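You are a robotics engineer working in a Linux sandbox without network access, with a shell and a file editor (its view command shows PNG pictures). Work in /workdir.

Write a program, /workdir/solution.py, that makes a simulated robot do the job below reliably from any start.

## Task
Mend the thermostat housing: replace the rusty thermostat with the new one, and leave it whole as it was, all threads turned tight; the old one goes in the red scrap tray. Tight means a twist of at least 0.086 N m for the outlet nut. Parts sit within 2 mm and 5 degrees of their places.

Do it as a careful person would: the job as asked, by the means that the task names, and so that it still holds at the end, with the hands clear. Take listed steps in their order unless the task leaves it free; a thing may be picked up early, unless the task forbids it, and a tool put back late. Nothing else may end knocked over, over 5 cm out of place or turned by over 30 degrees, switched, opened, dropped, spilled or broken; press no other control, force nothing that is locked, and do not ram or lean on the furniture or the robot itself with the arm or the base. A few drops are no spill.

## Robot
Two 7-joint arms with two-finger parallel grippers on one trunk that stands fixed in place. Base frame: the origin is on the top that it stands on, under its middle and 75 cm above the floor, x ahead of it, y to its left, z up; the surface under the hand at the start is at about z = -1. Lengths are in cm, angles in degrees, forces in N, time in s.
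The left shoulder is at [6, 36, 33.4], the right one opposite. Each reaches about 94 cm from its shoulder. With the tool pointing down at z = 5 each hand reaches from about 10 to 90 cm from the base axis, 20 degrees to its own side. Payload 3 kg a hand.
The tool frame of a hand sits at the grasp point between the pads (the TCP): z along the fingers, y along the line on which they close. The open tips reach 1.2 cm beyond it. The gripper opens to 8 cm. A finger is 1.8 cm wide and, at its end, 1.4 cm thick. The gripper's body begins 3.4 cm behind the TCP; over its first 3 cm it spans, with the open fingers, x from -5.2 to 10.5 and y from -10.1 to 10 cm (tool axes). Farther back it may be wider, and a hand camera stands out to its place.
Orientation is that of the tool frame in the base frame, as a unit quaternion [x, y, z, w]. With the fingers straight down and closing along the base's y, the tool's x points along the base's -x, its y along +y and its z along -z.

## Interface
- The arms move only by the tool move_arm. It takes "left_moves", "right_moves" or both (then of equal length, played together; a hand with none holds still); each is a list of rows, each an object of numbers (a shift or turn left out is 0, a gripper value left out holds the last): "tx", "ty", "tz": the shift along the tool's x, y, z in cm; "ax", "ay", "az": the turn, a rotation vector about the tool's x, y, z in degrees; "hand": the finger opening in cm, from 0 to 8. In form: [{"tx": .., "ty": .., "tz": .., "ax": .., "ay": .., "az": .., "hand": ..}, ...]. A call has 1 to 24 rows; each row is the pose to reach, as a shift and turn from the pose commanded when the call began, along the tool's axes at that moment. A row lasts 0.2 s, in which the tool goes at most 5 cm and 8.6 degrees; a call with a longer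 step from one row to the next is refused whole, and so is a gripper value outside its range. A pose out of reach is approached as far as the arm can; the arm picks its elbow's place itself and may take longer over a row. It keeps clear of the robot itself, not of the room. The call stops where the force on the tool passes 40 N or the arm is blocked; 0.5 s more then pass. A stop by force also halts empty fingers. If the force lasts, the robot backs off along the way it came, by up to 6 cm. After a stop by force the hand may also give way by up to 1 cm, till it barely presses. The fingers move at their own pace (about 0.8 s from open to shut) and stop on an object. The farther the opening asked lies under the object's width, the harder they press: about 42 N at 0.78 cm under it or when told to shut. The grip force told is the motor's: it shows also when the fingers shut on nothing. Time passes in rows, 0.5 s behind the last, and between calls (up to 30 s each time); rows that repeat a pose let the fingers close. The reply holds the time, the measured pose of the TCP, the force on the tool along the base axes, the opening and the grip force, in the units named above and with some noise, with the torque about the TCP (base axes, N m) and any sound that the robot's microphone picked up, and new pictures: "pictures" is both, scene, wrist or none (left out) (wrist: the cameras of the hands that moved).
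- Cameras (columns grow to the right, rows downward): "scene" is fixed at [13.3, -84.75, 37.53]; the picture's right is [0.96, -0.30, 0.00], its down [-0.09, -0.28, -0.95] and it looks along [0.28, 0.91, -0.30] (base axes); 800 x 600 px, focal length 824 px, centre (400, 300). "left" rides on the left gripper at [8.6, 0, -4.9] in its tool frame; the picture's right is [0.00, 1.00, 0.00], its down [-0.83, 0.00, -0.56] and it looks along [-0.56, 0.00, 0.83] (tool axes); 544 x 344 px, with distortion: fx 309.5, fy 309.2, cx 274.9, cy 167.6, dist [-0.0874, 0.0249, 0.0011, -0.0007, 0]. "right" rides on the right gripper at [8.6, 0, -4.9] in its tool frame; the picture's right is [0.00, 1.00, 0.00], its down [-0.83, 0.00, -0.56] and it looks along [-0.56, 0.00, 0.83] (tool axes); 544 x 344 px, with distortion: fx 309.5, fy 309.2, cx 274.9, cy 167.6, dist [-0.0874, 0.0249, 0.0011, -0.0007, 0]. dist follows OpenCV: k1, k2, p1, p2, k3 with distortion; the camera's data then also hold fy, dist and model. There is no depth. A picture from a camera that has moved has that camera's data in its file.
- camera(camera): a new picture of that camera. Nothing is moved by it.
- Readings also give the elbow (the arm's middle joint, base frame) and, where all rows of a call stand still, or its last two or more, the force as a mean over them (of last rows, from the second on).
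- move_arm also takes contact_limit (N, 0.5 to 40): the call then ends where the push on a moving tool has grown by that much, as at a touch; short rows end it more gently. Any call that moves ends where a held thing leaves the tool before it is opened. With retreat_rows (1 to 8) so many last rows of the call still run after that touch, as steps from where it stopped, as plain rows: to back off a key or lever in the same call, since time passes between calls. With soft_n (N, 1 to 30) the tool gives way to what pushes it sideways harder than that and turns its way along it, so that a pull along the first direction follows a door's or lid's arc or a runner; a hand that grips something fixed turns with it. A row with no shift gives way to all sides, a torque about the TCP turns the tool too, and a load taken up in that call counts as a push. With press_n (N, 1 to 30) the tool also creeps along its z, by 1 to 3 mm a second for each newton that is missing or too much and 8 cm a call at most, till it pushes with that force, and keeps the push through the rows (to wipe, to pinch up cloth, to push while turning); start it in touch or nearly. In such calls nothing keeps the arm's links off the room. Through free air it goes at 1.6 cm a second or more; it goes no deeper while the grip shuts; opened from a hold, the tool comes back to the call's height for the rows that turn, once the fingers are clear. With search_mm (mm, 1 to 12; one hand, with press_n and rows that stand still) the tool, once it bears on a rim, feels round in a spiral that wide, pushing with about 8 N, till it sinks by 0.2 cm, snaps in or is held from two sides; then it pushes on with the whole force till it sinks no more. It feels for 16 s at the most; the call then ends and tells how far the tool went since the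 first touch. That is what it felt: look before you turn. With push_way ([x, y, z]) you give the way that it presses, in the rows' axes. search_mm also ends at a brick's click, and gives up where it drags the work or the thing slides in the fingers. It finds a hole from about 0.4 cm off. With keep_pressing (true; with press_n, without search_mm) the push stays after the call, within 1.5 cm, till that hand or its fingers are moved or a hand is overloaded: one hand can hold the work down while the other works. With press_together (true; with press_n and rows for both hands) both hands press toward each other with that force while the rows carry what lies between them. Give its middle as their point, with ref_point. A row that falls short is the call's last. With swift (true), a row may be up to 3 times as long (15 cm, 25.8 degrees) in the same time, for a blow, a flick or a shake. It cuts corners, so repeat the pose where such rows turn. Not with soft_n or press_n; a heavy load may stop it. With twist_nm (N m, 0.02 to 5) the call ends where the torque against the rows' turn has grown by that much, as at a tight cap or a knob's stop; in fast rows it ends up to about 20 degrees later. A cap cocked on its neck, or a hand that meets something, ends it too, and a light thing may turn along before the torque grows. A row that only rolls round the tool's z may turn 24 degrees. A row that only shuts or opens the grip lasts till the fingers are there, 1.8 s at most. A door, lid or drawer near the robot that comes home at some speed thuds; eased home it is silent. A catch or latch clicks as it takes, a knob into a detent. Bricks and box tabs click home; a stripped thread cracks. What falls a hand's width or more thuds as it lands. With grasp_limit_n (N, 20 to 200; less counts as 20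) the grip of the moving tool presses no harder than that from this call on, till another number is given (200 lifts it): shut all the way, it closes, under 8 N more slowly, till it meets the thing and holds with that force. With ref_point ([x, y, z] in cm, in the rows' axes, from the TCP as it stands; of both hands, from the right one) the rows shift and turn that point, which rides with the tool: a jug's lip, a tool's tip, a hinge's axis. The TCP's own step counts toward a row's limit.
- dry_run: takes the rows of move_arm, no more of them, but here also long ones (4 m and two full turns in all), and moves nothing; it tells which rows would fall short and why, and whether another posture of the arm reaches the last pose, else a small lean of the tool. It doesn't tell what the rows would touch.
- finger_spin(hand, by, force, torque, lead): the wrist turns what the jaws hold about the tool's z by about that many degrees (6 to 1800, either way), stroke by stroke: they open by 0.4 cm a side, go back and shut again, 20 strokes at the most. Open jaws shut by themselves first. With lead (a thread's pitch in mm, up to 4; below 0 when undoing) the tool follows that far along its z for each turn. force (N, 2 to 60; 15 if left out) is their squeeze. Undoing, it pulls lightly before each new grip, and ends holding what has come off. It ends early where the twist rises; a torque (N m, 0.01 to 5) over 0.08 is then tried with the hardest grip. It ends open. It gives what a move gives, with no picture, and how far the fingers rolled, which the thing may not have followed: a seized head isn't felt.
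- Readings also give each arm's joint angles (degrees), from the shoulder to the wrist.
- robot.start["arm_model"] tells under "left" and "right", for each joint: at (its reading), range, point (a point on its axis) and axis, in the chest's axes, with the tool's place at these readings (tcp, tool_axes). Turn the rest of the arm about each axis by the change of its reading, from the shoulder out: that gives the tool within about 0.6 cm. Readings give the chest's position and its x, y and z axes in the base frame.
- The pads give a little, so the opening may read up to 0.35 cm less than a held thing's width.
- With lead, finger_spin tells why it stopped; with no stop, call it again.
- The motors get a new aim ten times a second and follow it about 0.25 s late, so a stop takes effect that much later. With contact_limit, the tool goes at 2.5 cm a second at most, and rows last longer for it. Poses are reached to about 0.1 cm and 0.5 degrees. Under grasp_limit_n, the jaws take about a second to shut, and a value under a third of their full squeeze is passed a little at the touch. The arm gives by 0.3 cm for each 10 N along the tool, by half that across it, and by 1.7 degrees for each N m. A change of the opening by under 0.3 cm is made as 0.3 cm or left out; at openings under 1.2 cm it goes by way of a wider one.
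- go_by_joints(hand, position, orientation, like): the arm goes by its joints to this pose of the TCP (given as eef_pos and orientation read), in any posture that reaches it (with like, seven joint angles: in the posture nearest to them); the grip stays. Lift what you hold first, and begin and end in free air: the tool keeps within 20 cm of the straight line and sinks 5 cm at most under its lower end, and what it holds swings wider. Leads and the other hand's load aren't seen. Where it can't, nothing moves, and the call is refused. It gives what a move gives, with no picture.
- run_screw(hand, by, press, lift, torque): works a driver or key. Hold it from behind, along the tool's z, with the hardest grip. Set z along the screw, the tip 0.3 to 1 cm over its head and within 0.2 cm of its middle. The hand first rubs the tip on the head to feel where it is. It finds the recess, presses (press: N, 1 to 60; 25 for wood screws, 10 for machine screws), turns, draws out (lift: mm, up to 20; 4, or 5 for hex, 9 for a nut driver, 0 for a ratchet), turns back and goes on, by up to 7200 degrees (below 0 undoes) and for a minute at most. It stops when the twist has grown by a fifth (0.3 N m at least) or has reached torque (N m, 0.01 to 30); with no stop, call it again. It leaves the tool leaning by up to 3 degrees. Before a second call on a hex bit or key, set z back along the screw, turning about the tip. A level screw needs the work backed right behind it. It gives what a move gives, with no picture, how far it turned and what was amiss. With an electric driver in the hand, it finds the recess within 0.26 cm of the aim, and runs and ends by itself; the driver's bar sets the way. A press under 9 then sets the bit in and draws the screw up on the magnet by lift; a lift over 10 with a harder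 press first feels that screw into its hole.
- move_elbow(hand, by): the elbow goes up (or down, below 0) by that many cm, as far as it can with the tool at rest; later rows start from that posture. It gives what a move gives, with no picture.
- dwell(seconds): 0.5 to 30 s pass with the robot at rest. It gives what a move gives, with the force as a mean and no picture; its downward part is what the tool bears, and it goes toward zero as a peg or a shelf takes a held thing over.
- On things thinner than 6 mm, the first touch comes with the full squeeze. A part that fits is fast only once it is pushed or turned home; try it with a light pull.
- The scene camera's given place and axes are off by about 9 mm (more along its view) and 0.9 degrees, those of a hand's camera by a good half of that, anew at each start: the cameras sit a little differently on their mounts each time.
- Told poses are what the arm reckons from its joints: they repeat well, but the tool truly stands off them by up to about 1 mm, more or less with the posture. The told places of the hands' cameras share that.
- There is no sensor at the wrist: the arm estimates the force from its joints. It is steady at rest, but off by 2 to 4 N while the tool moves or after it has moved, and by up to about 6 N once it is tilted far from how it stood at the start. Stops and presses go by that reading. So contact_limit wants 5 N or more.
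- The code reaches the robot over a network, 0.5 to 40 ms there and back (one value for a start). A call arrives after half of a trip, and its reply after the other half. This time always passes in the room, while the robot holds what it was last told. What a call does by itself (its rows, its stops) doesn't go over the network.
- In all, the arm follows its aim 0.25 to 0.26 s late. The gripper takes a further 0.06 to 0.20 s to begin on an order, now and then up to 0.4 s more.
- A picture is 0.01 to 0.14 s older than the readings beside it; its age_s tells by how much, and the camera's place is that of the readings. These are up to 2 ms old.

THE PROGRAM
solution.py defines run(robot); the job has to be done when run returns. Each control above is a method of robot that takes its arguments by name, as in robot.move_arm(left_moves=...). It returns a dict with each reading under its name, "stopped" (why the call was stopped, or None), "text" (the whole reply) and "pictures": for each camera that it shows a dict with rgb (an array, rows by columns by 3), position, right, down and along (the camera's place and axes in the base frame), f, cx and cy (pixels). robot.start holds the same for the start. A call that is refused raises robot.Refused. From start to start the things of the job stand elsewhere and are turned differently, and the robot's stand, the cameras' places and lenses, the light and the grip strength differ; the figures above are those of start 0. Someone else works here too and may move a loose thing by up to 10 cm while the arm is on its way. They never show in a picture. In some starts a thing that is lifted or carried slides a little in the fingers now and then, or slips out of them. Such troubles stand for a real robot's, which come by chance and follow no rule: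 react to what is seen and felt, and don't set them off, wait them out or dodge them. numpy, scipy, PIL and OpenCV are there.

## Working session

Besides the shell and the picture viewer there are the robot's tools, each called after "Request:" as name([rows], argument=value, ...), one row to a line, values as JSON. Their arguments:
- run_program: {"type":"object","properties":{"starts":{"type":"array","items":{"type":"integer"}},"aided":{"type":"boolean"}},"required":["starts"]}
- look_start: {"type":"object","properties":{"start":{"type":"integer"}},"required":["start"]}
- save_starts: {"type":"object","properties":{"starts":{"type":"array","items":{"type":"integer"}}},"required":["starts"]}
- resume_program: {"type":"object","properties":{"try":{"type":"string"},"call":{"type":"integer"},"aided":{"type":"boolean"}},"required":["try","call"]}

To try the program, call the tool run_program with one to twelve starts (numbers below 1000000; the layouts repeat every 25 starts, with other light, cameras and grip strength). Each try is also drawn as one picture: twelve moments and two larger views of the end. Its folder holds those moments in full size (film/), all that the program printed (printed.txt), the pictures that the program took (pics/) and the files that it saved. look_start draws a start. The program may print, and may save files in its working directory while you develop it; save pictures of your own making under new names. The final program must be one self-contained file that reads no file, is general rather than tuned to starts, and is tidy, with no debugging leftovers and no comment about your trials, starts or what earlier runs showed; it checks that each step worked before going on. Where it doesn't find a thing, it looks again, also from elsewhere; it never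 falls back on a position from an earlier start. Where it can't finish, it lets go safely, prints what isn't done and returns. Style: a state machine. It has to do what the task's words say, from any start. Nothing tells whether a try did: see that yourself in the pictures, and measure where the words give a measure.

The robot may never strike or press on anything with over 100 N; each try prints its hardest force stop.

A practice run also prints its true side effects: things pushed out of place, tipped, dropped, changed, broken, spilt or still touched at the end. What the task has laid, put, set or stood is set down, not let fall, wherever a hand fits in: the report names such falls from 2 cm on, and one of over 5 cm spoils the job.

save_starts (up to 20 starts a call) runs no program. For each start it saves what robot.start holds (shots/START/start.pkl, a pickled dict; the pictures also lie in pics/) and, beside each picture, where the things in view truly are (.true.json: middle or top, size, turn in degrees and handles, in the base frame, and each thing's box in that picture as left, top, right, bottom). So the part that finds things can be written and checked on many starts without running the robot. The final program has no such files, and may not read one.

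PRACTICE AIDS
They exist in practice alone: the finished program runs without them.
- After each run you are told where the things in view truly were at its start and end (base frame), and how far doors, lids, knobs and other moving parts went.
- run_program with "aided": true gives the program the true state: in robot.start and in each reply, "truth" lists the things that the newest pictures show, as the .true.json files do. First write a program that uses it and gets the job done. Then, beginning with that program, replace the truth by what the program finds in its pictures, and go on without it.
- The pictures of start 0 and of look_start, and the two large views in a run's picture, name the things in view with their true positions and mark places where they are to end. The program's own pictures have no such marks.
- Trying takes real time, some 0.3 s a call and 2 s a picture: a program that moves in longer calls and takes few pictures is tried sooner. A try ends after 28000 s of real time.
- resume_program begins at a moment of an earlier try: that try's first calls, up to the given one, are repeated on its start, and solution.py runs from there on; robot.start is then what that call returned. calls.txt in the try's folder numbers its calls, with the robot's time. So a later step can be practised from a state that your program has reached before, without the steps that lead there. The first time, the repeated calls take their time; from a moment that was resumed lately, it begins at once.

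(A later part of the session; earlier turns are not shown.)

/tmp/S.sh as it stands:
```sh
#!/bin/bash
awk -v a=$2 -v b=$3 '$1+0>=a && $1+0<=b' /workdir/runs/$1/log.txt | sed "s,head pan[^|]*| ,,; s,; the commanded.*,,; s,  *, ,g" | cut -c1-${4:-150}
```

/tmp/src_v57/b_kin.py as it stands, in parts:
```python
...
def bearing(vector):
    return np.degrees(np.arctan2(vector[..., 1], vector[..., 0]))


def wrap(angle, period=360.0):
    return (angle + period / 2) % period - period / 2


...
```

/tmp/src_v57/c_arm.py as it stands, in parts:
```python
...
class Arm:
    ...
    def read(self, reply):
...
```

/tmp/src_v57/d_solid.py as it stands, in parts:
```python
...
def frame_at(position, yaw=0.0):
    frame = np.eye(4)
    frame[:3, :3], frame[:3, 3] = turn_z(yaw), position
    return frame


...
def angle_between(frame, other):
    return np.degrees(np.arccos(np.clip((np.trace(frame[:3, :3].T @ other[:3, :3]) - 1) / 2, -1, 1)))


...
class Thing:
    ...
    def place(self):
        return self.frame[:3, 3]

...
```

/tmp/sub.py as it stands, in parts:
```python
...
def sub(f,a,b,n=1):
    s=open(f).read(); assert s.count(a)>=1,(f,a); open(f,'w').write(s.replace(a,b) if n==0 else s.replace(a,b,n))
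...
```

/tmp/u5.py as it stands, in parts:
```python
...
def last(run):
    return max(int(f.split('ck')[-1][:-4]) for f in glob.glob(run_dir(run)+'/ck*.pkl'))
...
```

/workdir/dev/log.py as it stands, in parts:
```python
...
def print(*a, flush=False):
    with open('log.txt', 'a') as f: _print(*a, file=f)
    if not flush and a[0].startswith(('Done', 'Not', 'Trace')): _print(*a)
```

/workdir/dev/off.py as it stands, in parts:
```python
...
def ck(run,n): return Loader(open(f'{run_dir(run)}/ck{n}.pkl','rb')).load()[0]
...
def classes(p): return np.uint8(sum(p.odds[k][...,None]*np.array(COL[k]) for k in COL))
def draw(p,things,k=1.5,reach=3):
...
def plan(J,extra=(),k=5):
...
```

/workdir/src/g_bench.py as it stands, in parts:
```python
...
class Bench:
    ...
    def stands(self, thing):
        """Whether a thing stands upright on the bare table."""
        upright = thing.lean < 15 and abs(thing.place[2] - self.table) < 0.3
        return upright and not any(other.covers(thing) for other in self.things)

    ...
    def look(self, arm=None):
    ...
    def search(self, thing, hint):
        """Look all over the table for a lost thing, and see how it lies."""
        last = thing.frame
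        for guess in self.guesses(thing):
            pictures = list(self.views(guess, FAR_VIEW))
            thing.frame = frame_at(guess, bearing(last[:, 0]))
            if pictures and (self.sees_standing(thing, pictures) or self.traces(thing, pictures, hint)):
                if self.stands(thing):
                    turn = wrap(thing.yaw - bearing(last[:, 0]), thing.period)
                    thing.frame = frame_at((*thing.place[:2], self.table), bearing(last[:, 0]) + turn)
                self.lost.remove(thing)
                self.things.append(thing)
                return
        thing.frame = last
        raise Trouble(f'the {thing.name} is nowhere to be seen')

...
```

```bash
cd /workdir && export OMP_NUM_THREADS=1 OPENBLAS_NUM_THREADS=1 && cat > /tmp/e6.py <<'E'
exec(open('/tmp/sub.py').read())
sub('src/g_bench.py','''                if self.stands(thing):
                    turn = wrap(thing.yaw - bearing(last[:, 0]), thing.period)
                    thing.frame = frame_at((*thing.place[:2], self.table), bearing(last[:, 0]) + turn)
''','''                alike = [thing.frame @ frame_at(0, turn) for turn in range(0, 360, thing.period)]
                thing.frame = min(alike, key=lambda frame: angle_between(frame, last))
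                if self.stands(thing):
                    thing.frame = frame_at((*thing.place[:2], self.table), thing.yaw)
''')
E
python /tmp/e6.py; ./build.sh final; /tmp/S.sh 057_start923 28 75 150 | grep -v settle;  /tmp/S.sh 057_start917 250 440 150 | grep -v "settle\|approach\|sees housing" | head -50
cat > /tmp/t9.py <<'E'
exec(open('/workdir/dev/off.py').read())
R='057_start923'
p,T,l=look(R,60); J=ck(R,60)
a=draw(p,T,1.0); p2,T2,l=look('057_start917',292); b=draw(p2,T2,1.0)
pl=plan(J); top=np.hstack([a,classes(p),b]); bot=np.zeros((pl.shape[0],top.shape[1],3),np.uint8); bot[:,:pl.shape[1]]=pl; bot[:,700:700+pl.shape[1]]=plan(ck('057_start917',292))
cv2.imwrite('/workdir/view/a.png',np.vstack([top,bot]))
E
python /tmp/t9.py
```

```text
1983 solution.py
 31 47 approach right [15.83 10.13 13.36 50. 0. ] cost r1 q [ 63. 8. 14. 143. -4. 29. 31.]
 33 48 sees housing True 0.79 [16.22 9.81 -0.64] -150.1 
 36 51 approach right [ 16.34 10.13 13.36 130. 0. ] cost r2 q [ 53. 9. 24. 143. -7. 29. -48.]
 38 52 sees housing True 0.83 [16.34 9.98 -0.64] -150.25 
 41 56 approach right [ 16.43 10.63 13.36 210. 0. ] cost r1 q [ 47. 10. 30. 142. -10. 30. -126.]
 43 57 sees housing True 0.87 [16.16 10.12 -0.64] -150.26 
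 43 57 calibrate 0.84 [-0.1 -0.45 0.36] [-0.39 0.44 0.53] [16.16 9.97 -0.62] 
 43 57 undo_nut ========= cpu 7
 46 62 approach right [ 16.16 9.97 13.08 209.34 0. ] cost l16 r3 l2 r2 l1 r1 r0 q [ 47. 9. 30. 143. -9. 29. -125.]
 47 62 sees housing True 0.89 [16.15 9.99 -0.62] -150.72 
 49 63 sees housing True 0.87 [16.17 9.98 -0.62] -150.71 
 54 68 grasp housing 3.23 21.7 [-0.04 0. 10.02] F [ 0.4 -0.3 0.4]
 56 69 check_hold housing 0.9 gap 3.23 fit [ 0.02 0. 10.05] [-0.1 0.2 -0. ] hold [-0.04 0. 10.02] 
 59 72 approach right [ 26.03 10.02 10.91 209.01 0.03] cost r1 q [ 40. 17. 25. 137. -14. 29. -132.]
 60 72 check_hold housing 0.91 gap 3.23 fit [ 0.05 0.01 10.03] [-0.1 0.3 0. ] hold [-0.04 0. 10.02] 
 60 72 TROUBLE in undo_nut something stands where the housing was to go
 60 72 recover ========= cpu 10
 62 72 check_hold housing 0.91 gap 3.23 fit [ 0.06 -0.01 10.02] [-0.1 0.3 0. ] hold [-0.04 0. 10.02] 
 65 75 approach right [ 25.04 15. 10.91 180. 0.03] cost r1 q [ 50. 21. 18. 128. -12. 32. -102.]
 66 75 check_hold housing 0.91 gap 3.23 fit [-0.02 -0.01 10.04] [-0. 0.3 -0. ] hold [-0.04 0. 10.02] 
 68 76 check_hold housing 0.91 gap 3.23 fit [ 0.03 0.01 10.07] [-0.1 0.3 -0. ] hold [-0.04 0. 10.02] 
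 69 78 go [ 0.02 -0.05 0.16] F [ 0.3 -1.8 -5.6] 3.23
 73 81 sees housing True 0.9 [25.05 14.97 -0.62] -179.78 
 73 81 undo_nut ========= cpu 11
 253 926 grasp outlet 3.2 21.3 [0.03 0. 4.76] F [-1.4 0.4 0.3]
 255 928 check_hold outlet 0.94 gap 3.2 fit [ 0.01 -0.02 4.74] [ 0.3 -0.1 -0. ] hold [0.03 0. 4.76] 
 258 932 !! move_arm stopped in row 9 (right hand): the held thing left the tool
 258 932 recover ========= cpu 22
 260 932 TROUBLE in check_hold the outlet has slipped out of the fingers
 260 932 recover ========= cpu 22
 262 935 search ========= cpu 22
 262 935 finds_seated outlet False
 277 948 spot outlet 0.31 [36.17 19.43 -0.85] -20.51 0.0 
 277 948 sees outlet False 0.41 [38.68 22.6 -0.85] -12.88 
 277 948 likely_places outlet 3 [35.66 19.58 -0.2 ] [18.87 29.07 4.91] [54.64 6.44 7.83] [20.33 22.5 10.02] true
 292 964 likely_places outlet 3 [36.15 19.34 -0.44] [ 23.74 30.29 -12.85] [24.47 7.66 10.51] [46.37 7.66 10.51] true
 292 964 tumble outlet 0.86 at [36.15 19.34 -0.44] [36.19 19.48 0.03] lean 8.52 way -129.87 
 292 964 stand_up ========= cpu 32
 292 964 recover ========= cpu 33
 294 976 make_way ========= cpu 33
 306 990 grasp housing 6.98 21.0 [-0.08 0. 5.53] F [-0.5 1.4 0.5]
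 308 991 check_hold housing 0.76 gap 6.98 fit [-0.06 -0.01 5.51] [ 0.1 0.2 -0.2] hold [-0.08 0. 5.53] 
 312 994 check_hold housing 0.75 gap 6.98 fit [-0.05 0.01 5.54] [ 0.1 0. -0.1] hold [-0.08 0. 5.53] 
 314 997 check_hold housing 0.8 gap 6.98 fit [-0.06 -0.03 5.51] [ 0.1 0.1 -0.2] hold [-0.08 0. 5.53] 
 315 1000 go [-0.01 0.05 0.12] F [-0.1 1.2 -4.9] 6.98
 319 1003 search ========= cpu 36
 319 1003 finds_seated nut False
 334 1019 likely_places nut 3 [26.51 11.69 2.45] [23.47 10.03 -0.04] [22.64 9.75 -0.87] [40.34 19.43 -0.04] true
 349 1035 likely_places nut 3 [27.28 11.35 1.84] [25.07 9.97 4.05] [25.34 10.25 0.45] true
 349 1035 tumble nut 0.0 at [27.28 11.35 1.84] [27.28 11.35 1.46] lean 0.0 way 0.0 
 349 1035 take_up right
 367 1056 tumble nut 0.0 at [25.03 8.04 4.35] [25.03 8.04 3.97] lean 0.0 way 0.0 
 382 1072 likely_places nut 3 [25.34 11.08 -0.93] [24.79 8.59 1.28] true
 382 1072 tumble nut 0.0 at [25.34 11.08 -0.93] [25.34 11.08 -0.89] lean 0.0 way 0.0 
 399 1095 likely_places nut 3 [24.51 8.31 1.01] [24.79 10.8 -0.38] [23.69 10.25 -2.59] [22.03 8.03 0.45] true
 399 1095 tumble nut 0.0 at [24.51 8.31 1.01] [24.51 8.31 0.63] lean 0.0 way 0.0 
 399 1095 take_up right
 413 1111 dry: right hand would fall short: row 5, 6 (row 5: the arm is stretched; short by 0.4 cm and 1.0 degrees; no clear posture reaches the last 
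 418 1115 likely_places nut 3 [40.36 19.36 -0.04] [42.57 18.26 13.24] [11.32 17.43 -0.04] [13.26 45.36 12.68] true
 433 1131 likely_places nut 3 [40.3 19.58 -0.1 ] [39.47 18.75 -1.76] true
 433 1131 tumble nut 0.85 at [40.3 19.58 -0.1 ] [39.66 18.8 -0.42] lean 98.06 way 41.85 
 433 1131 stand_up ========= cpu 43
 433 1131 recover ========= cpu 43
 435 1135 make_way ========= cpu 43
```

View /workdir/view/a.png

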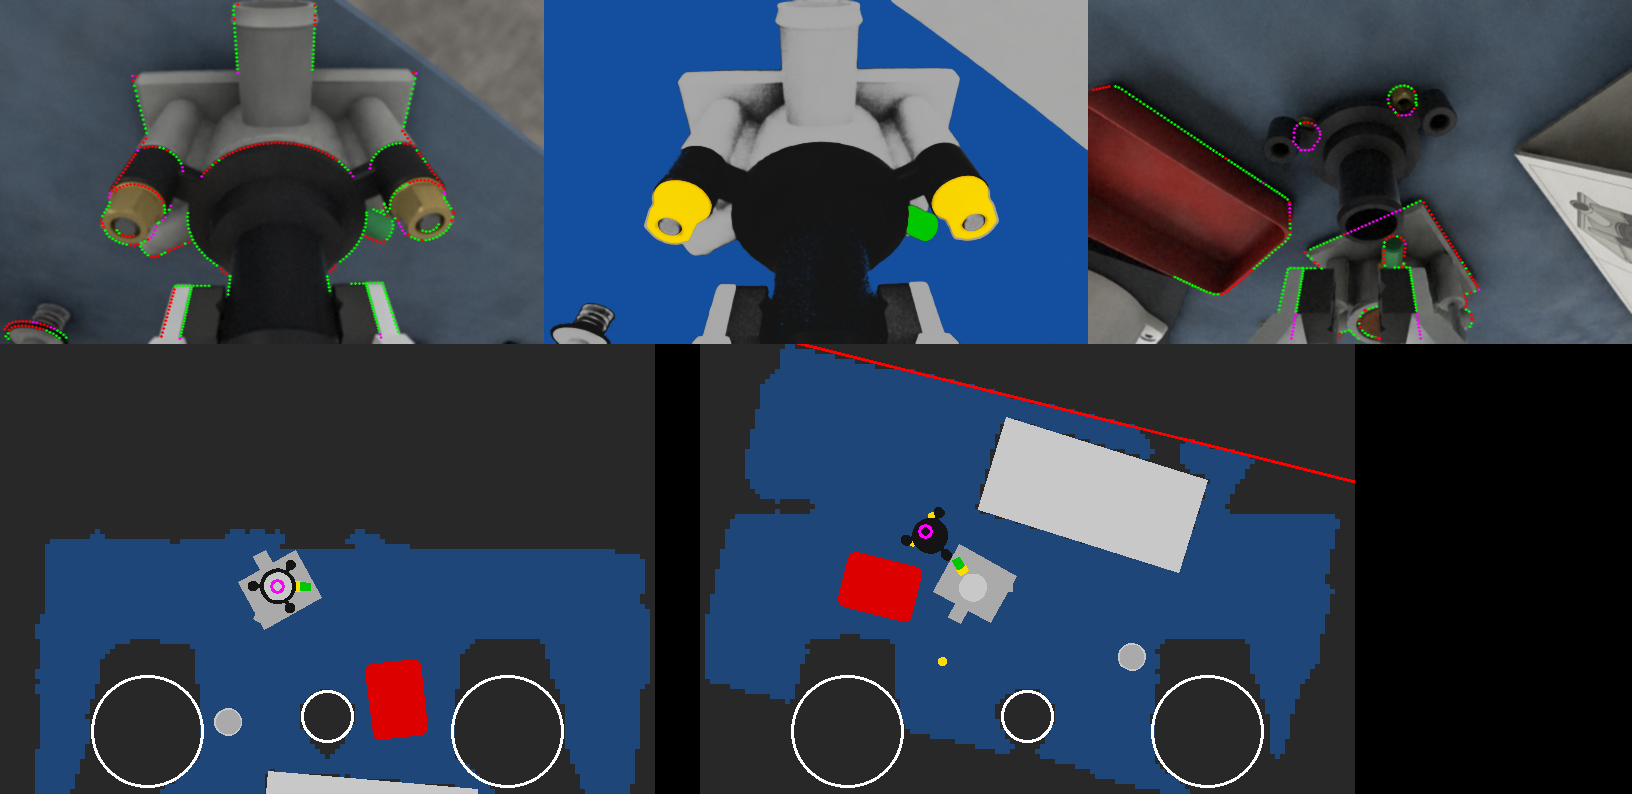

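```bash
cd /workdir && ls && wc -l solution.py && awk 'length>120' solution.py | head && cat build.sh && python -c "import ast;ast.parse(open('solution.py').read());print('ok')"
```

```text
build.sh
dev
mont.py
pics
runs
shots
solution.py
src
start0
view
1983 solution.py
#!/bin/bash
# build.sh [final | RUN CALL [patch.py]]
cd /workdir
if [ "$1" = final ]; then cat src/*.py > solution.py
else cat src/*.py dev/log.py $3 > solution.py
  [ -n "$2" ] && sed -i "s/^RESUME = None/RESUME = ('$1', $2)/" solution.py
fi
python -c "exec(open('solution.py').read())" && wc -l solution.py
ok
```

Request:
run_program(starts=[1001,1003,1005,1008,1010,1012,1014,1016,1018,1020,1022,1024])

```text
start 1001: the program ran to its end; ended at 1521 s after 983 calls; force stops 0; side effects: none; picture: runs/059_start1001/film.png
truly, at the start (base frame, cm): thermostat housing middle [20.0, -12.0, 3.2], turned -72.0 degrees; new thermostat middle [33.2, -25.9, 1.2], turned 172.0 degrees; water outlet middle [21.6, -11.0, 7.3], turned -72.0 degrees; outlet nut middle [25.2, -9.8, 6.8], turned -72.0 degrees; outlet nut middle [16.7, -8.1, 6.8], turned -72.0 degrees; outlet nut middle [19.5, -16.3, 6.8], turned -72.0 degrees; scrap top [15.0, 21.2, -0.5], turned -80.0 degrees; leaflet middle [50.0, -8.7, 12.3], turned -75.0 degrees
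truly, at the end (base frame, cm): thermostat housing middle [19.6, -12.2, 3.2], turned -75.0 degrees; water outlet middle [21.4, -11.4, 7.3], turned -75.0 degrees; outlet nut middle [25.0, -10.4, 6.8], turned 41.0 degrees; outlet nut middle [18.8, -16.4, 6.8], turned -20.0 degrees; leaflet middle [50.0, -8.7, 12.3], turned -75.0 degrees
FIT_NUT: the left arm stopped: fell short
Done. Twists of the nuts: 0.29 N m, 0.28 N m, 0.31 N m

start 1003: the program ran to its end; ended at 1442 s after 966 calls; force stops 0; side effects: none; picture: runs/059_start1003/film.png
truly, at the start (base frame, cm): thermostat housing middle [11.6, 15.7, 3.6], turned -48.0 degrees; new thermostat middle [16.4, -3.9, 1.6], turned -3.0 degrees; water outlet middle [12.7, 17.3, 7.7], turned -48.0 degrees; outlet nut middle [15.5, 19.8, 7.2], turned -48.0 degrees; outlet nut middle [12.8, 11.6, 7.2], turned -48.0 degrees; leaflet middle [51.0, 16.9, 12.7], turned -84.0 degrees; red scrap tray middle [25.7, 36.3, 1.0], turned -96.0 degrees
truly, at the end (base frame, cm): thermostat housing middle [11.7, 15.7, 3.6], turned -48.0 degrees; new thermostat middle [11.9, 16.5, 3.8], turned -19.0 degrees; water outlet middle [12.8, 17.3, 7.7], turned -49.0 degrees; outlet nut middle [15.6, 19.8, 7.2], turned 10.0 degrees; outlet nut middle [7.1, 18.0, 7.2], turned 69.0 degrees; outlet nut middle [12.9, 11.6, 7.2], turned 65.0 degrees; rusty thermostat middle [25.5, 34.3, 2.0], turned -126.0 degrees; scrap top [25.7, 36.3, -0.1], turned -96.0 degrees; leaflet middle [51.0, 16.9, 12.7], turned -84.0 degrees
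Done. Twists of the nuts: 0.20 N m, 0.34 N m, 0.14 N m

start 1005: the program ran to its end; ended at 2134 s after 1009 calls; force stops 0; side effects: none; picture: runs/059_start1005/film.png
truly, at the start (base frame, cm): thermostat housing middle [18.1, 12.6, 4.0], turned -154.0 degrees; new thermostat middle [10.3, -10.1, 1.9], turned -71.0 degrees; water outlet middle [19.3, 11.1, 8.0], turned -154.0 degrees; outlet nut middle [20.9, 7.7, 7.6], turned -154.0 degrees; outlet nut middle [21.6, 16.4, 7.6], turned -154.0 degrees; outlet nut middle [13.8, 12.6, 7.6], turned -154.0 degrees; scrap top [29.1, 39.6, 0.2], turned -105.0 degrees; leaflet middle [44.5, -4.2, 13.1], turned -107.0 degrees; red scrap tray middle [29.1, 39.6, 1.3], turned -105.0 degrees
truly, at the end (base frame, cm): thermostat housing middle [18.3, 12.4, 4.0], turned -152.0 degrees; new thermostat middle [18.9, 12.0, 4.1], turned -132.0 degrees; water outlet middle [19.6, 10.9, 8.0], turned -152.0 degrees; outlet nut middle [21.3, 7.6, 7.6], turned 30.0 degrees; outlet nut middle [21.6, 16.2, 7.6], turned -35.0 degrees; outlet nut middle [14.0, 12.2, 7.6], turned -32.0 degrees; rusty thermostat middle [28.4, 37.7, 2.3], turned -15.0 degrees; scrap top [29.1, 39.6, 0.2], turned -105.0 degrees; leaflet middle [44.5, -4.2, 13.1], turned -107.0 degrees
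Done. Twists of the nuts: 0.19 N m, 0.13 N m, 0.20 N m

start 1008: the program ran to its end; ended at 1539 s after 1019 calls; force stops 0; side effects: none; picture: runs/059_start1008/film.png
truly, at the start (base frame, cm): thermostat housing middle [20.3, -2.4, 4.1], turned -116.0 degrees; new thermostat middle [11.7, -22.4, 2.0], turned 146.0 degrees; water outlet middle [22.2, -2.8, 8.1], turned -116.0 degrees; outlet nut middle [25.6, -4.5, 7.7], turned -116.0 degrees; outlet nut middle [20.8, 2.7, 7.7], turned -116.0 degrees; outlet nut middle [17.0, -5.1, 7.7], turned -116.0 degrees; rusty thermostat middle [21.1, -2.3, 4.2], turned -116.0 degrees; scrap top [19.6, 18.7, 0.3], turned -88.0 degrees; leaflet middle [44.7, 0.1, 13.2], turned -85.0 degrees
truly, at the end (base frame, cm): thermostat housing middle [20.3, -2.3, 4.1], turned -115.0 degrees; new thermostat middle [21.0, -2.2, 4.2], turned 87.0 degrees; water outlet middle [22.2, -2.8, 8.1], turned -115.0 degrees; outlet nut middle [25.6, -4.4, 7.7], turned -119.0 degrees; outlet nut middle [20.7, 2.8, 7.7], turned -178.0 degrees; outlet nut middle [17.0, -5.0, 7.7], turned -6.0 degrees; rusty thermostat middle [19.6, 16.9, 2.4], turned -78.0 degrees; scrap top [19.6, 18.7, 0.3], turned -88.0 degrees; leaflet middle [44.7, 0.1, 13.2], turned -85.0 degrees; red scrap tray middle [19.6, 18.7, 1.4], turned -88.0 degrees
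Done. Twists of the nuts: 0.22 N m, 0.19 N m, 0.31 N m

start 1010: the program ran to its end; ended at 1477 s after 960 calls; force stops 0; side effects: none; picture: runs/059_start1010/film.png
truly, at the start (base frame, cm): thermostat housing middle [10.4, 17.0, 3.5], turned -31.0 degrees; new thermostat middle [15.1, -2.2, 1.4], turned -39.0 degrees; water outlet middle [10.9, 18.8, 7.5], turned -31.0 degrees; outlet nut middle [12.9, 22.1, 7.1], turned -31.0 degrees; outlet nut middle [5.3, 17.8, 7.1], turned -31.0 degrees; outlet nut middle [12.8, 13.4, 7.1], turned -31.0 degrees; rusty thermostat middle [10.3, 17.8, 3.6], turned -31.0 degrees; scrap top [22.1, 38.9, -0.3], turned -92.0 degrees; leaflet middle [49.5, 12.5, 12.6], turned -83.0 degrees; red scrap tray middle [22.1, 38.9, 0.8], turned -92.0 degrees
truly, at the end (base frame, cm): thermostat housing middle [10.3, 16.9, 3.5], turned -31.0 degrees; new thermostat middle [10.2, 17.7, 3.6], turned -42.0 degrees; water outlet middle [10.9, 18.8, 7.5], turned -31.0 degrees; outlet nut middle [12.8, 21.9, 7.1], turned -92.0 degrees; outlet nut middle [5.2, 17.8, 7.1], turned 88.0 degrees; outlet nut middle [12.6, 13.3, 7.1], turned 85.0 degrees; rusty thermostat middle [21.9, 36.9, 1.8], turned 18.0 degrees; scrap top [22.1, 38.9, -0.3], turned -92.0 degrees; leaflet middle [49.5, 12.5, 12.6], turned -83.0 degrees
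Done. Twists of the nuts: 0.28 N m, 0.12 N m, 0.23 N m

start 1012: the program ran to its end; ended at 1515 s after 992 calls; force stops 0; side effects: none; picture: runs/059_start1012/film.png
truly, at the start (base frame, cm): thermostat housing middle [8.2, 16.5, 3.9], turned -68.0 degrees; new thermostat middle [11.5, -7.4, 1.9], turned 20.0 degrees; water outlet middle [9.8, 17.6, 8.0], turned -68.0 degrees; outlet nut middle [13.3, 19.0, 7.5], turned -68.0 degrees; outlet nut middle [4.7, 20.2, 7.5], turned -68.0 degrees; outlet nut middle [8.0, 12.2, 7.5], turned -68.0 degrees; scrap top [24.6, 41.8, 0.2], turned -98.0 degrees; leaflet middle [49.6, 22.5, 13.1], turned -104.0 degrees; red scrap tray middle [24.6, 41.8, 1.3], turned -98.0 degrees
truly, at the end (base frame, cm): thermostat housing middle [8.3, 16.6, 3.9], turned -68.0 degrees; water outlet middle [9.9, 17.7, 8.0], turned -69.0 degrees; outlet nut middle [13.4, 19.1, 7.5], turned 48.0 degrees; outlet nut middle [4.8, 20.3, 7.5], turned 49.0 degrees; outlet nut middle [8.0, 12.3, 7.5], turned -14.0 degrees; rusty thermostat middle [24.5, 39.9, 2.3], turned 171.0 degrees; scrap top [24.6, 41.8, 0.2], turned -98.0 degrees; leaflet middle [49.6, 22.5, 13.1], turned -104.0 degrees
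Done. Twists of the nuts: 0.21 N m, 0.24 N m, 0.28 N m

start 1014: the program ran to its end; ended at 1465 s after 963 calls; force stops 0; side effects: none; picture: runs/059_start1014/film.png
truly, at the start (base frame, cm): thermostat housing middle [15.5, -17.3, 4.0], turned -125.0 degrees; new thermostat middle [32.4, -11.2, 1.9], turned 113.0 degrees; water outlet middle [17.3, -18.0, 8.0], turned -125.0 degrees; outlet nut middle [20.4, -20.1, 7.6], turned -125.0 degrees; outlet nut middle [16.6, -12.3, 7.6], turned -125.0 degrees; outlet nut middle [11.7, -19.5, 7.6], turned -125.0 degrees; rusty thermostat middle [16.2, -17.3, 4.1], turned -125.0 degrees; scrap top [23.3, 26.6, 0.2], turned -94.0 degrees; leaflet middle [52.5, 8.3, 13.1], turned -90.0 degrees
truly, at the end (base frame, cm): thermostat housing middle [15.4, -17.3, 4.0], turned -125.0 degrees; new thermostat middle [16.2, -17.4, 4.1], turned -25.0 degrees; water outlet middle [17.2, -18.0, 8.0], turned -125.0 degrees; outlet nut middle [20.3, -20.2, 7.6], turned 172.0 degrees; outlet nut middle [16.6, -12.3, 7.6], turned -9.0 degrees; outlet nut middle [11.7, -19.5, 7.6], turned -10.0 degrees; rusty thermostat middle [23.0, 24.3, 2.3], turned 116.0 degrees; scrap top [23.3, 26.6, 0.2], turned -94.0 degrees; leaflet middle [52.5, 8.3, 13.1], turned -90.0 degrees
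Done. Twists of the nuts: 0.26 N m, 0.21 N m, 0.12 N m

start 1016: the program ran to its end; ended at 2081 s after 973 calls; force stops 0; side effects: none; picture: runs/059_start1016/film.png
truly, at the start (base frame, cm): thermostat housing middle [18.0, -11.3, 4.0], turned -146.0 degrees; new thermostat middle [18.9, -29.1, 1.9], turned 17.0 degrees; water outlet middle [19.4, -12.6, 8.0], turned -146.0 degrees; outlet nut middle [20.9, -7.1, 7.6], turned -146.0 degrees; outlet nut middle [13.7, -11.9, 7.6], turned -146.0 degrees; scrap top [20.5, 8.0, 0.2], turned -93.0 degrees; leaflet middle [47.3, -20.4, 13.1], turned -91.0 degrees; red scrap tray middle [20.5, 8.0, 1.3], turned -93.0 degrees
truly, at the end (base frame, cm): thermostat housing middle [18.0, -11.5, 4.0], turned -146.0 degrees; water outlet middle [19.4, -12.8, 8.0], turned -146.0 degrees; outlet nut middle [21.5, -15.9, 7.6], turned -30.0 degrees; outlet nut middle [20.9, -7.3, 7.6], turned -27.0 degrees; outlet nut middle [13.8, -12.1, 7.6], turned -59.0 degrees; rusty thermostat middle [20.2, 6.0, 2.3], turned -103.0 degrees; scrap top [20.5, 8.0, 0.2], turned -93.0 degrees; red scrap tray middle [20.5, 8.0, 1.3], turned -93.0 degrees; leaflet middle [47.3, -20.4, 13.1], turned -91.0 degrees
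Done. Twists of the nuts: 0.17 N m, 0.19 N m, 0.15 N m

start 1018: the program ran to its end; ended at 1480 s after 1000 calls; force stops 0; side effects: none; picture: runs/059_start1018/film.png
truly, at the start (base frame, cm): thermostat housing middle [10.1, -17.2, 3.5], turned -101.0 degrees; new thermostat middle [20.4, 6.1, 1.4], turned -129.0 degrees; water outlet middle [12.0, -17.1, 7.5], turned -101.0 degrees; outlet nut middle [15.7, -17.8, 7.1], turned -101.0 degrees; outlet nut middle [9.1, -12.2, 7.1], turned -101.0 degrees; outlet nut middle [7.5, -20.7, 7.1], turned -101.0 degrees; rusty thermostat middle [10.8, -16.9, 3.6], turned -101.0 degrees; scrap top [13.8, 19.0, -0.3], turned -81.0 degrees; leaflet middle [45.0, 2.6, 12.6], turned -78.0 degrees
truly, at the end (base frame, cm): thermostat housing middle [10.0, -17.2, 3.5], turned -101.0 degrees; new thermostat middle [10.7, -16.9, 3.6], turned -61.0 degrees; water outlet middle [11.9, -17.2, 7.5], turned -101.0 degrees; outlet nut middle [15.6, -17.8, 7.1], turned -164.0 degrees; outlet nut middle [9.0, -12.1, 7.1], turned -104.0 degrees; outlet nut middle [7.4, -20.6, 7.1], turned -105.0 degrees; rusty thermostat middle [14.6, 17.1, 1.8], turned 169.0 degrees; scrap top [13.8, 19.0, -0.3], turned -81.0 degrees; leaflet middle [45.0, 2.6, 12.6], turned -78.0 degrees; red scrap tray middle [13.8, 19.0, 0.8], turned -81.0 degrees
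Done. Twists of the nuts: 0.13 N m, 0.16 N m, 0.16 N m

start 1020: the program ran to its end; ended at 1419 s after 924 calls; force stops 0; side effects: none; picture: runs/059_start1020/film.png
truly, at the start (base frame, cm): thermostat housing middle [20.0, -4.9, 3.8], turned -100.0 degrees; new thermostat middle [21.8, -21.1, 1.7], turned 101.0 degrees; water outlet middle [22.0, -4.8, 7.8], turned -100.0 degrees; outlet nut middle [17.5, -8.4, 7.4], turned -100.0 degrees; scrap top [20.6, 20.0, 0.0], turned -90.0 degrees; leaflet middle [46.0, -7.5, 12.9], turned -86.0 degrees; red scrap tray middle [20.6, 20.0, 1.1], turned -90.0 degrees
truly, at the end (base frame, cm): thermostat housing middle [20.3, -4.8, 3.8], turned -100.0 degrees; new thermostat middle [21.0, -4.5, 3.9], turned -150.0 degrees; water outlet middle [22.2, -4.6, 7.8], turned -100.0 degrees; outlet nut middle [25.9, -5.3, 7.4], turned -163.0 degrees; outlet nut middle [19.3, 0.2, 7.4], turned 16.0 degrees; outlet nut middle [17.8, -8.3, 7.4], turned 16.0 degrees; rusty thermostat middle [21.1, 18.1, 2.1], turned -139.0 degrees; scrap top [20.6, 20.0, 0.0], turned -90.0 degrees; leaflet middle [46.0, -7.5, 12.9], turned -86.0 degrees; red scrap tray middle [20.6, 20.0, 1.1], turned -90.0 degrees
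Done. Twists of the nuts: 0.14 N m, 0.17 N m, 0.14 N m

start 1022: the program ran to its end; ended at 1436 s after 939 calls; force stops 0; side effects: none; picture: runs/059_start1022/film.png
truly, at the start (base frame, cm): thermostat housing middle [19.7, -18.5, 3.5], turned -153.0 degrees; new thermostat middle [22.0, -38.8, 1.4], turned -160.0 degrees; water outlet middle [20.9, -20.0, 7.5], turned -153.0 degrees; outlet nut middle [23.1, -14.7, 7.1], turned -153.0 degrees; scrap top [15.1, 9.8, -0.3], turned -78.0 degrees; leaflet middle [42.9, -1.2, 12.6], turned -81.0 degrees
truly, at the end (base frame, cm): thermostat housing middle [19.7, -18.5, 3.5], turned -152.0 degrees; water outlet middle [21.0, -20.0, 7.5], turned -152.0 degrees; outlet nut middle [22.7, -23.3, 7.1], turned -34.0 degrees; outlet nut middle [23.1, -14.7, 7.1], turned -36.0 degrees; outlet nut middle [15.4, -18.7, 7.1], turned -36.0 degrees; rusty thermostat middle [15.5, 8.0, 1.8], turned 112.0 degrees; scrap top [15.1, 9.8, -0.3], turned -78.0 degrees; leaflet middle [42.9, -1.2, 12.6], turned -81.0 degrees; red scrap tray middle [15.1, 9.8, 0.8], turned -78.0 degrees
Done. Twists of the nuts: 0.20 N m, 0.12 N m, 0.17 N m

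start 1024: the program ran to its end; ended at 1524 s after 1026 calls; force stops 0; side effects: none; picture: runs/059_start1024/film.png
truly, at the start (base frame, cm): thermostat housing middle [23.4, -3.9, 4.0], turned -78.0 degrees; new thermostat middle [13.0, -22.4, 1.9], turned 177.0 degrees; water outlet middle [25.1, -3.1, 8.0], turned -78.0 degrees; outlet nut middle [28.8, -2.3, 7.6], turned -78.0 degrees; outlet nut middle [20.5, 0.3, 7.6], turned -78.0 degrees; outlet nut middle [22.4, -8.1, 7.6], turned -78.0 degrees; scrap top [20.6, 23.0, 0.2], turned -95.0 degrees; leaflet middle [46.0, 0.0, 13.1], turned -101.0 degrees
truly, at the end (base frame, cm): thermostat housing middle [23.3, -4.0, 4.0], turned -78.0 degrees; new thermostat middle [23.8, -3.4, 4.1], turned -27.0 degrees; water outlet middle [25.0, -3.2, 8.0], turned -78.0 degrees; outlet nut middle [28.7, -2.4, 7.6], turned -79.0 degrees; outlet nut middle [20.5, 0.3, 7.6], turned 38.0 degrees; outlet nut middle [22.2, -8.1, 7.6], turned 39.0 degrees; rusty thermostat middle [20.8, 20.5, 2.3], turned -165.0 degrees; scrap top [20.6, 23.0, 0.2], turned -95.0 degrees; leaflet middle [46.0, 0.0, 13.1], turned -101.0 degrees; red scrap tray middle [20.6, 23.0, 1.3], turned -95.0 degrees
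Done. Twists of the nuts: 0.12 N m, 0.17 N m, 0.16 N m
```

View /workdir/runs/059_start1001/film.png

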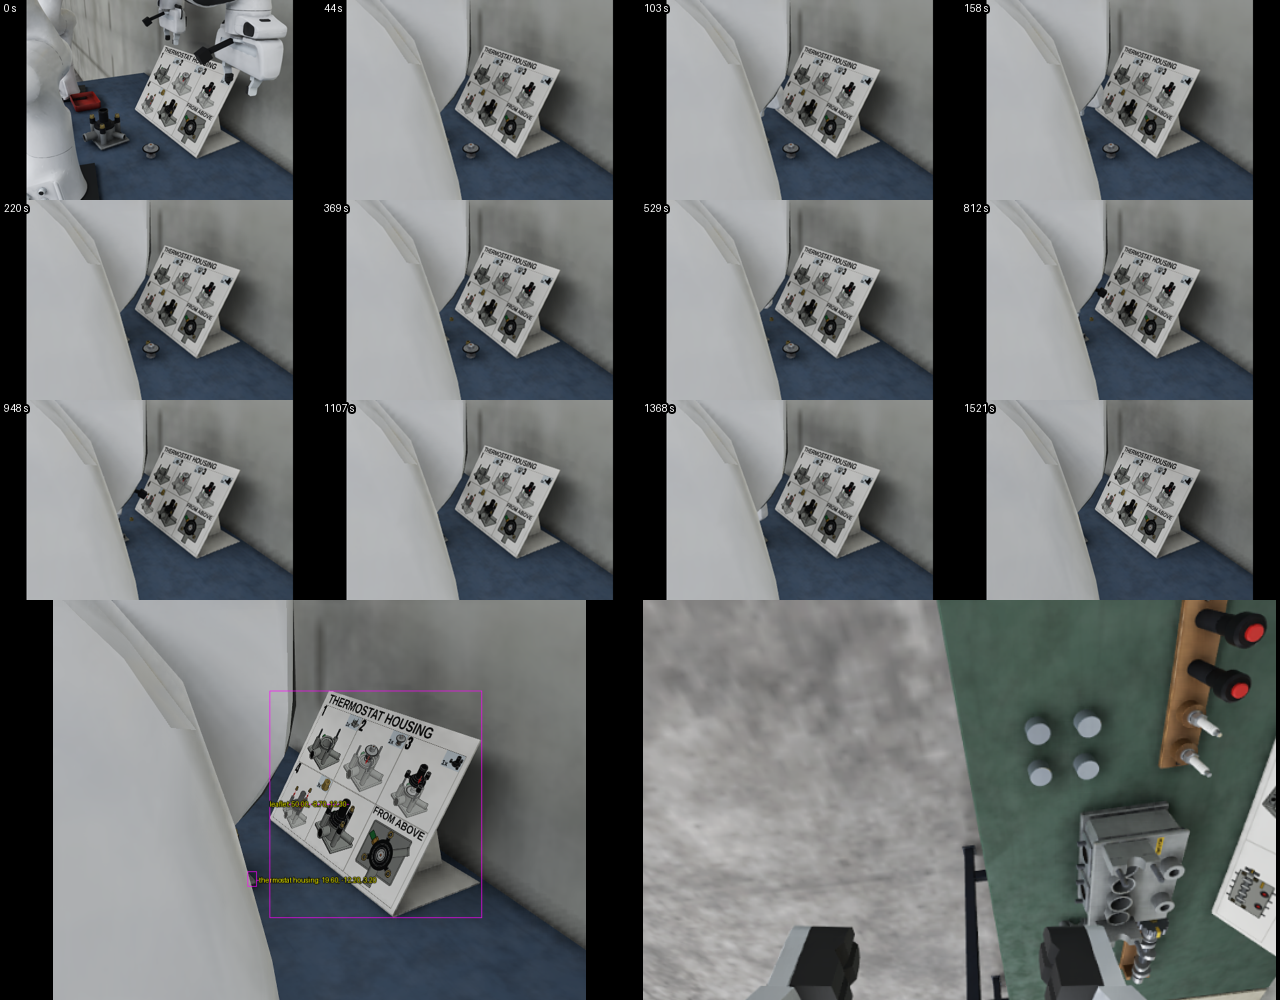

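```bash
cd /workdir && ls runs/059_start1001 runs/059_start1001/film && cat runs/059_start1001/printed.txt && grep -n -i "short" runs/059_start1001/calls.txt | head; tail -5 runs/059_start1001/calls.txt | cut -c1-250
```

```text
runs/059_start1001:
calls.txt
film
film.png
pics
printed.txt
solution.py

runs/059_start1001/film:
00_0s.png
01_44s.png
02_103s.png
03_158s.png
04_220s.png
05_369s.png
06_529s.png
07_812s.png
08_948s.png
09_1107s.png
10_1368s.png
11_1521s.png
FIT_NUT: the left arm stopped: fell short
Done. Twists of the nuts: 0.29 N m, 0.28 N m, 0.31 N m
978 1508.2 s move_arm
979 1513.6 s move_arm
980 1515.9 s move_arm
981 1518.5 s go_by_joints
982 1521.2 s go_by_joints
```

```bash
cd /workdir && ls runs/059_start1001/pics | grep png | tail -30; cat mont.py | head -40; cat /tmp/S.sh
```

```text
785_left.png
790_left.png
792_left.png
799_left.png
801_left.png
805_left.png
807_left.png
813_left.png
816_left.png
824_left.png
826_left.png
831_left.png
835_left.png
837_left.png
845_left.png
847_left.png
851_left.png
853_left.png
864_left.png
875_left.png
880_left.png
886_left.png
898_left.png
910_left.png
922_left.png
934_left.png
946_left.png
959_left.png
971_left.png
983_left.png
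import sys,cv2,numpy as np
def mont(files,out,cols=3,w=640,labels=None):
    ims=[]
    for i,f in enumerate(files):
        im=cv2.imread(f) if isinstance(f,str) else f
        h=int(im.shape[0]*w/im.shape[1])
        im=cv2.resize(im,(w,h),interpolation=cv2.INTER_AREA if w<im.shape[1] else cv2.INTER_CUBIC)
        cv2.putText(im,str(labels[i] if labels else (f[-28:] if isinstance(f,str) else i)),(5,18),0,0.55,(0,255,255),1)
        ims.append(im)
    H=max(i.shape[0] for i in ims)
    ims=[np.pad(i,((0,H-i.shape[0]),(0,0),(0,0))) for i in ims]
    while len(ims)%cols: ims.append(np.zeros_like(ims[0]))
    cv2.imwrite(out,np.vstack([np.hstack(ims[i:i+cols]) for i in range(0,len(ims),cols)]))
if __name__=='__main__':
    mont(sys.argv[4:],sys.argv[1],int(sys.argv[2]),int(sys.argv[3]))
#!/bin/bash
awk -v a=$2 -v b=$3 '$1+0>=a && $1+0<=b' /workdir/runs/$1/log.txt | sed "s,head pan[^|]*| ,,; s,; the commanded.*,,; s,  *, ,g" | cut -c1-${4:-150}
```

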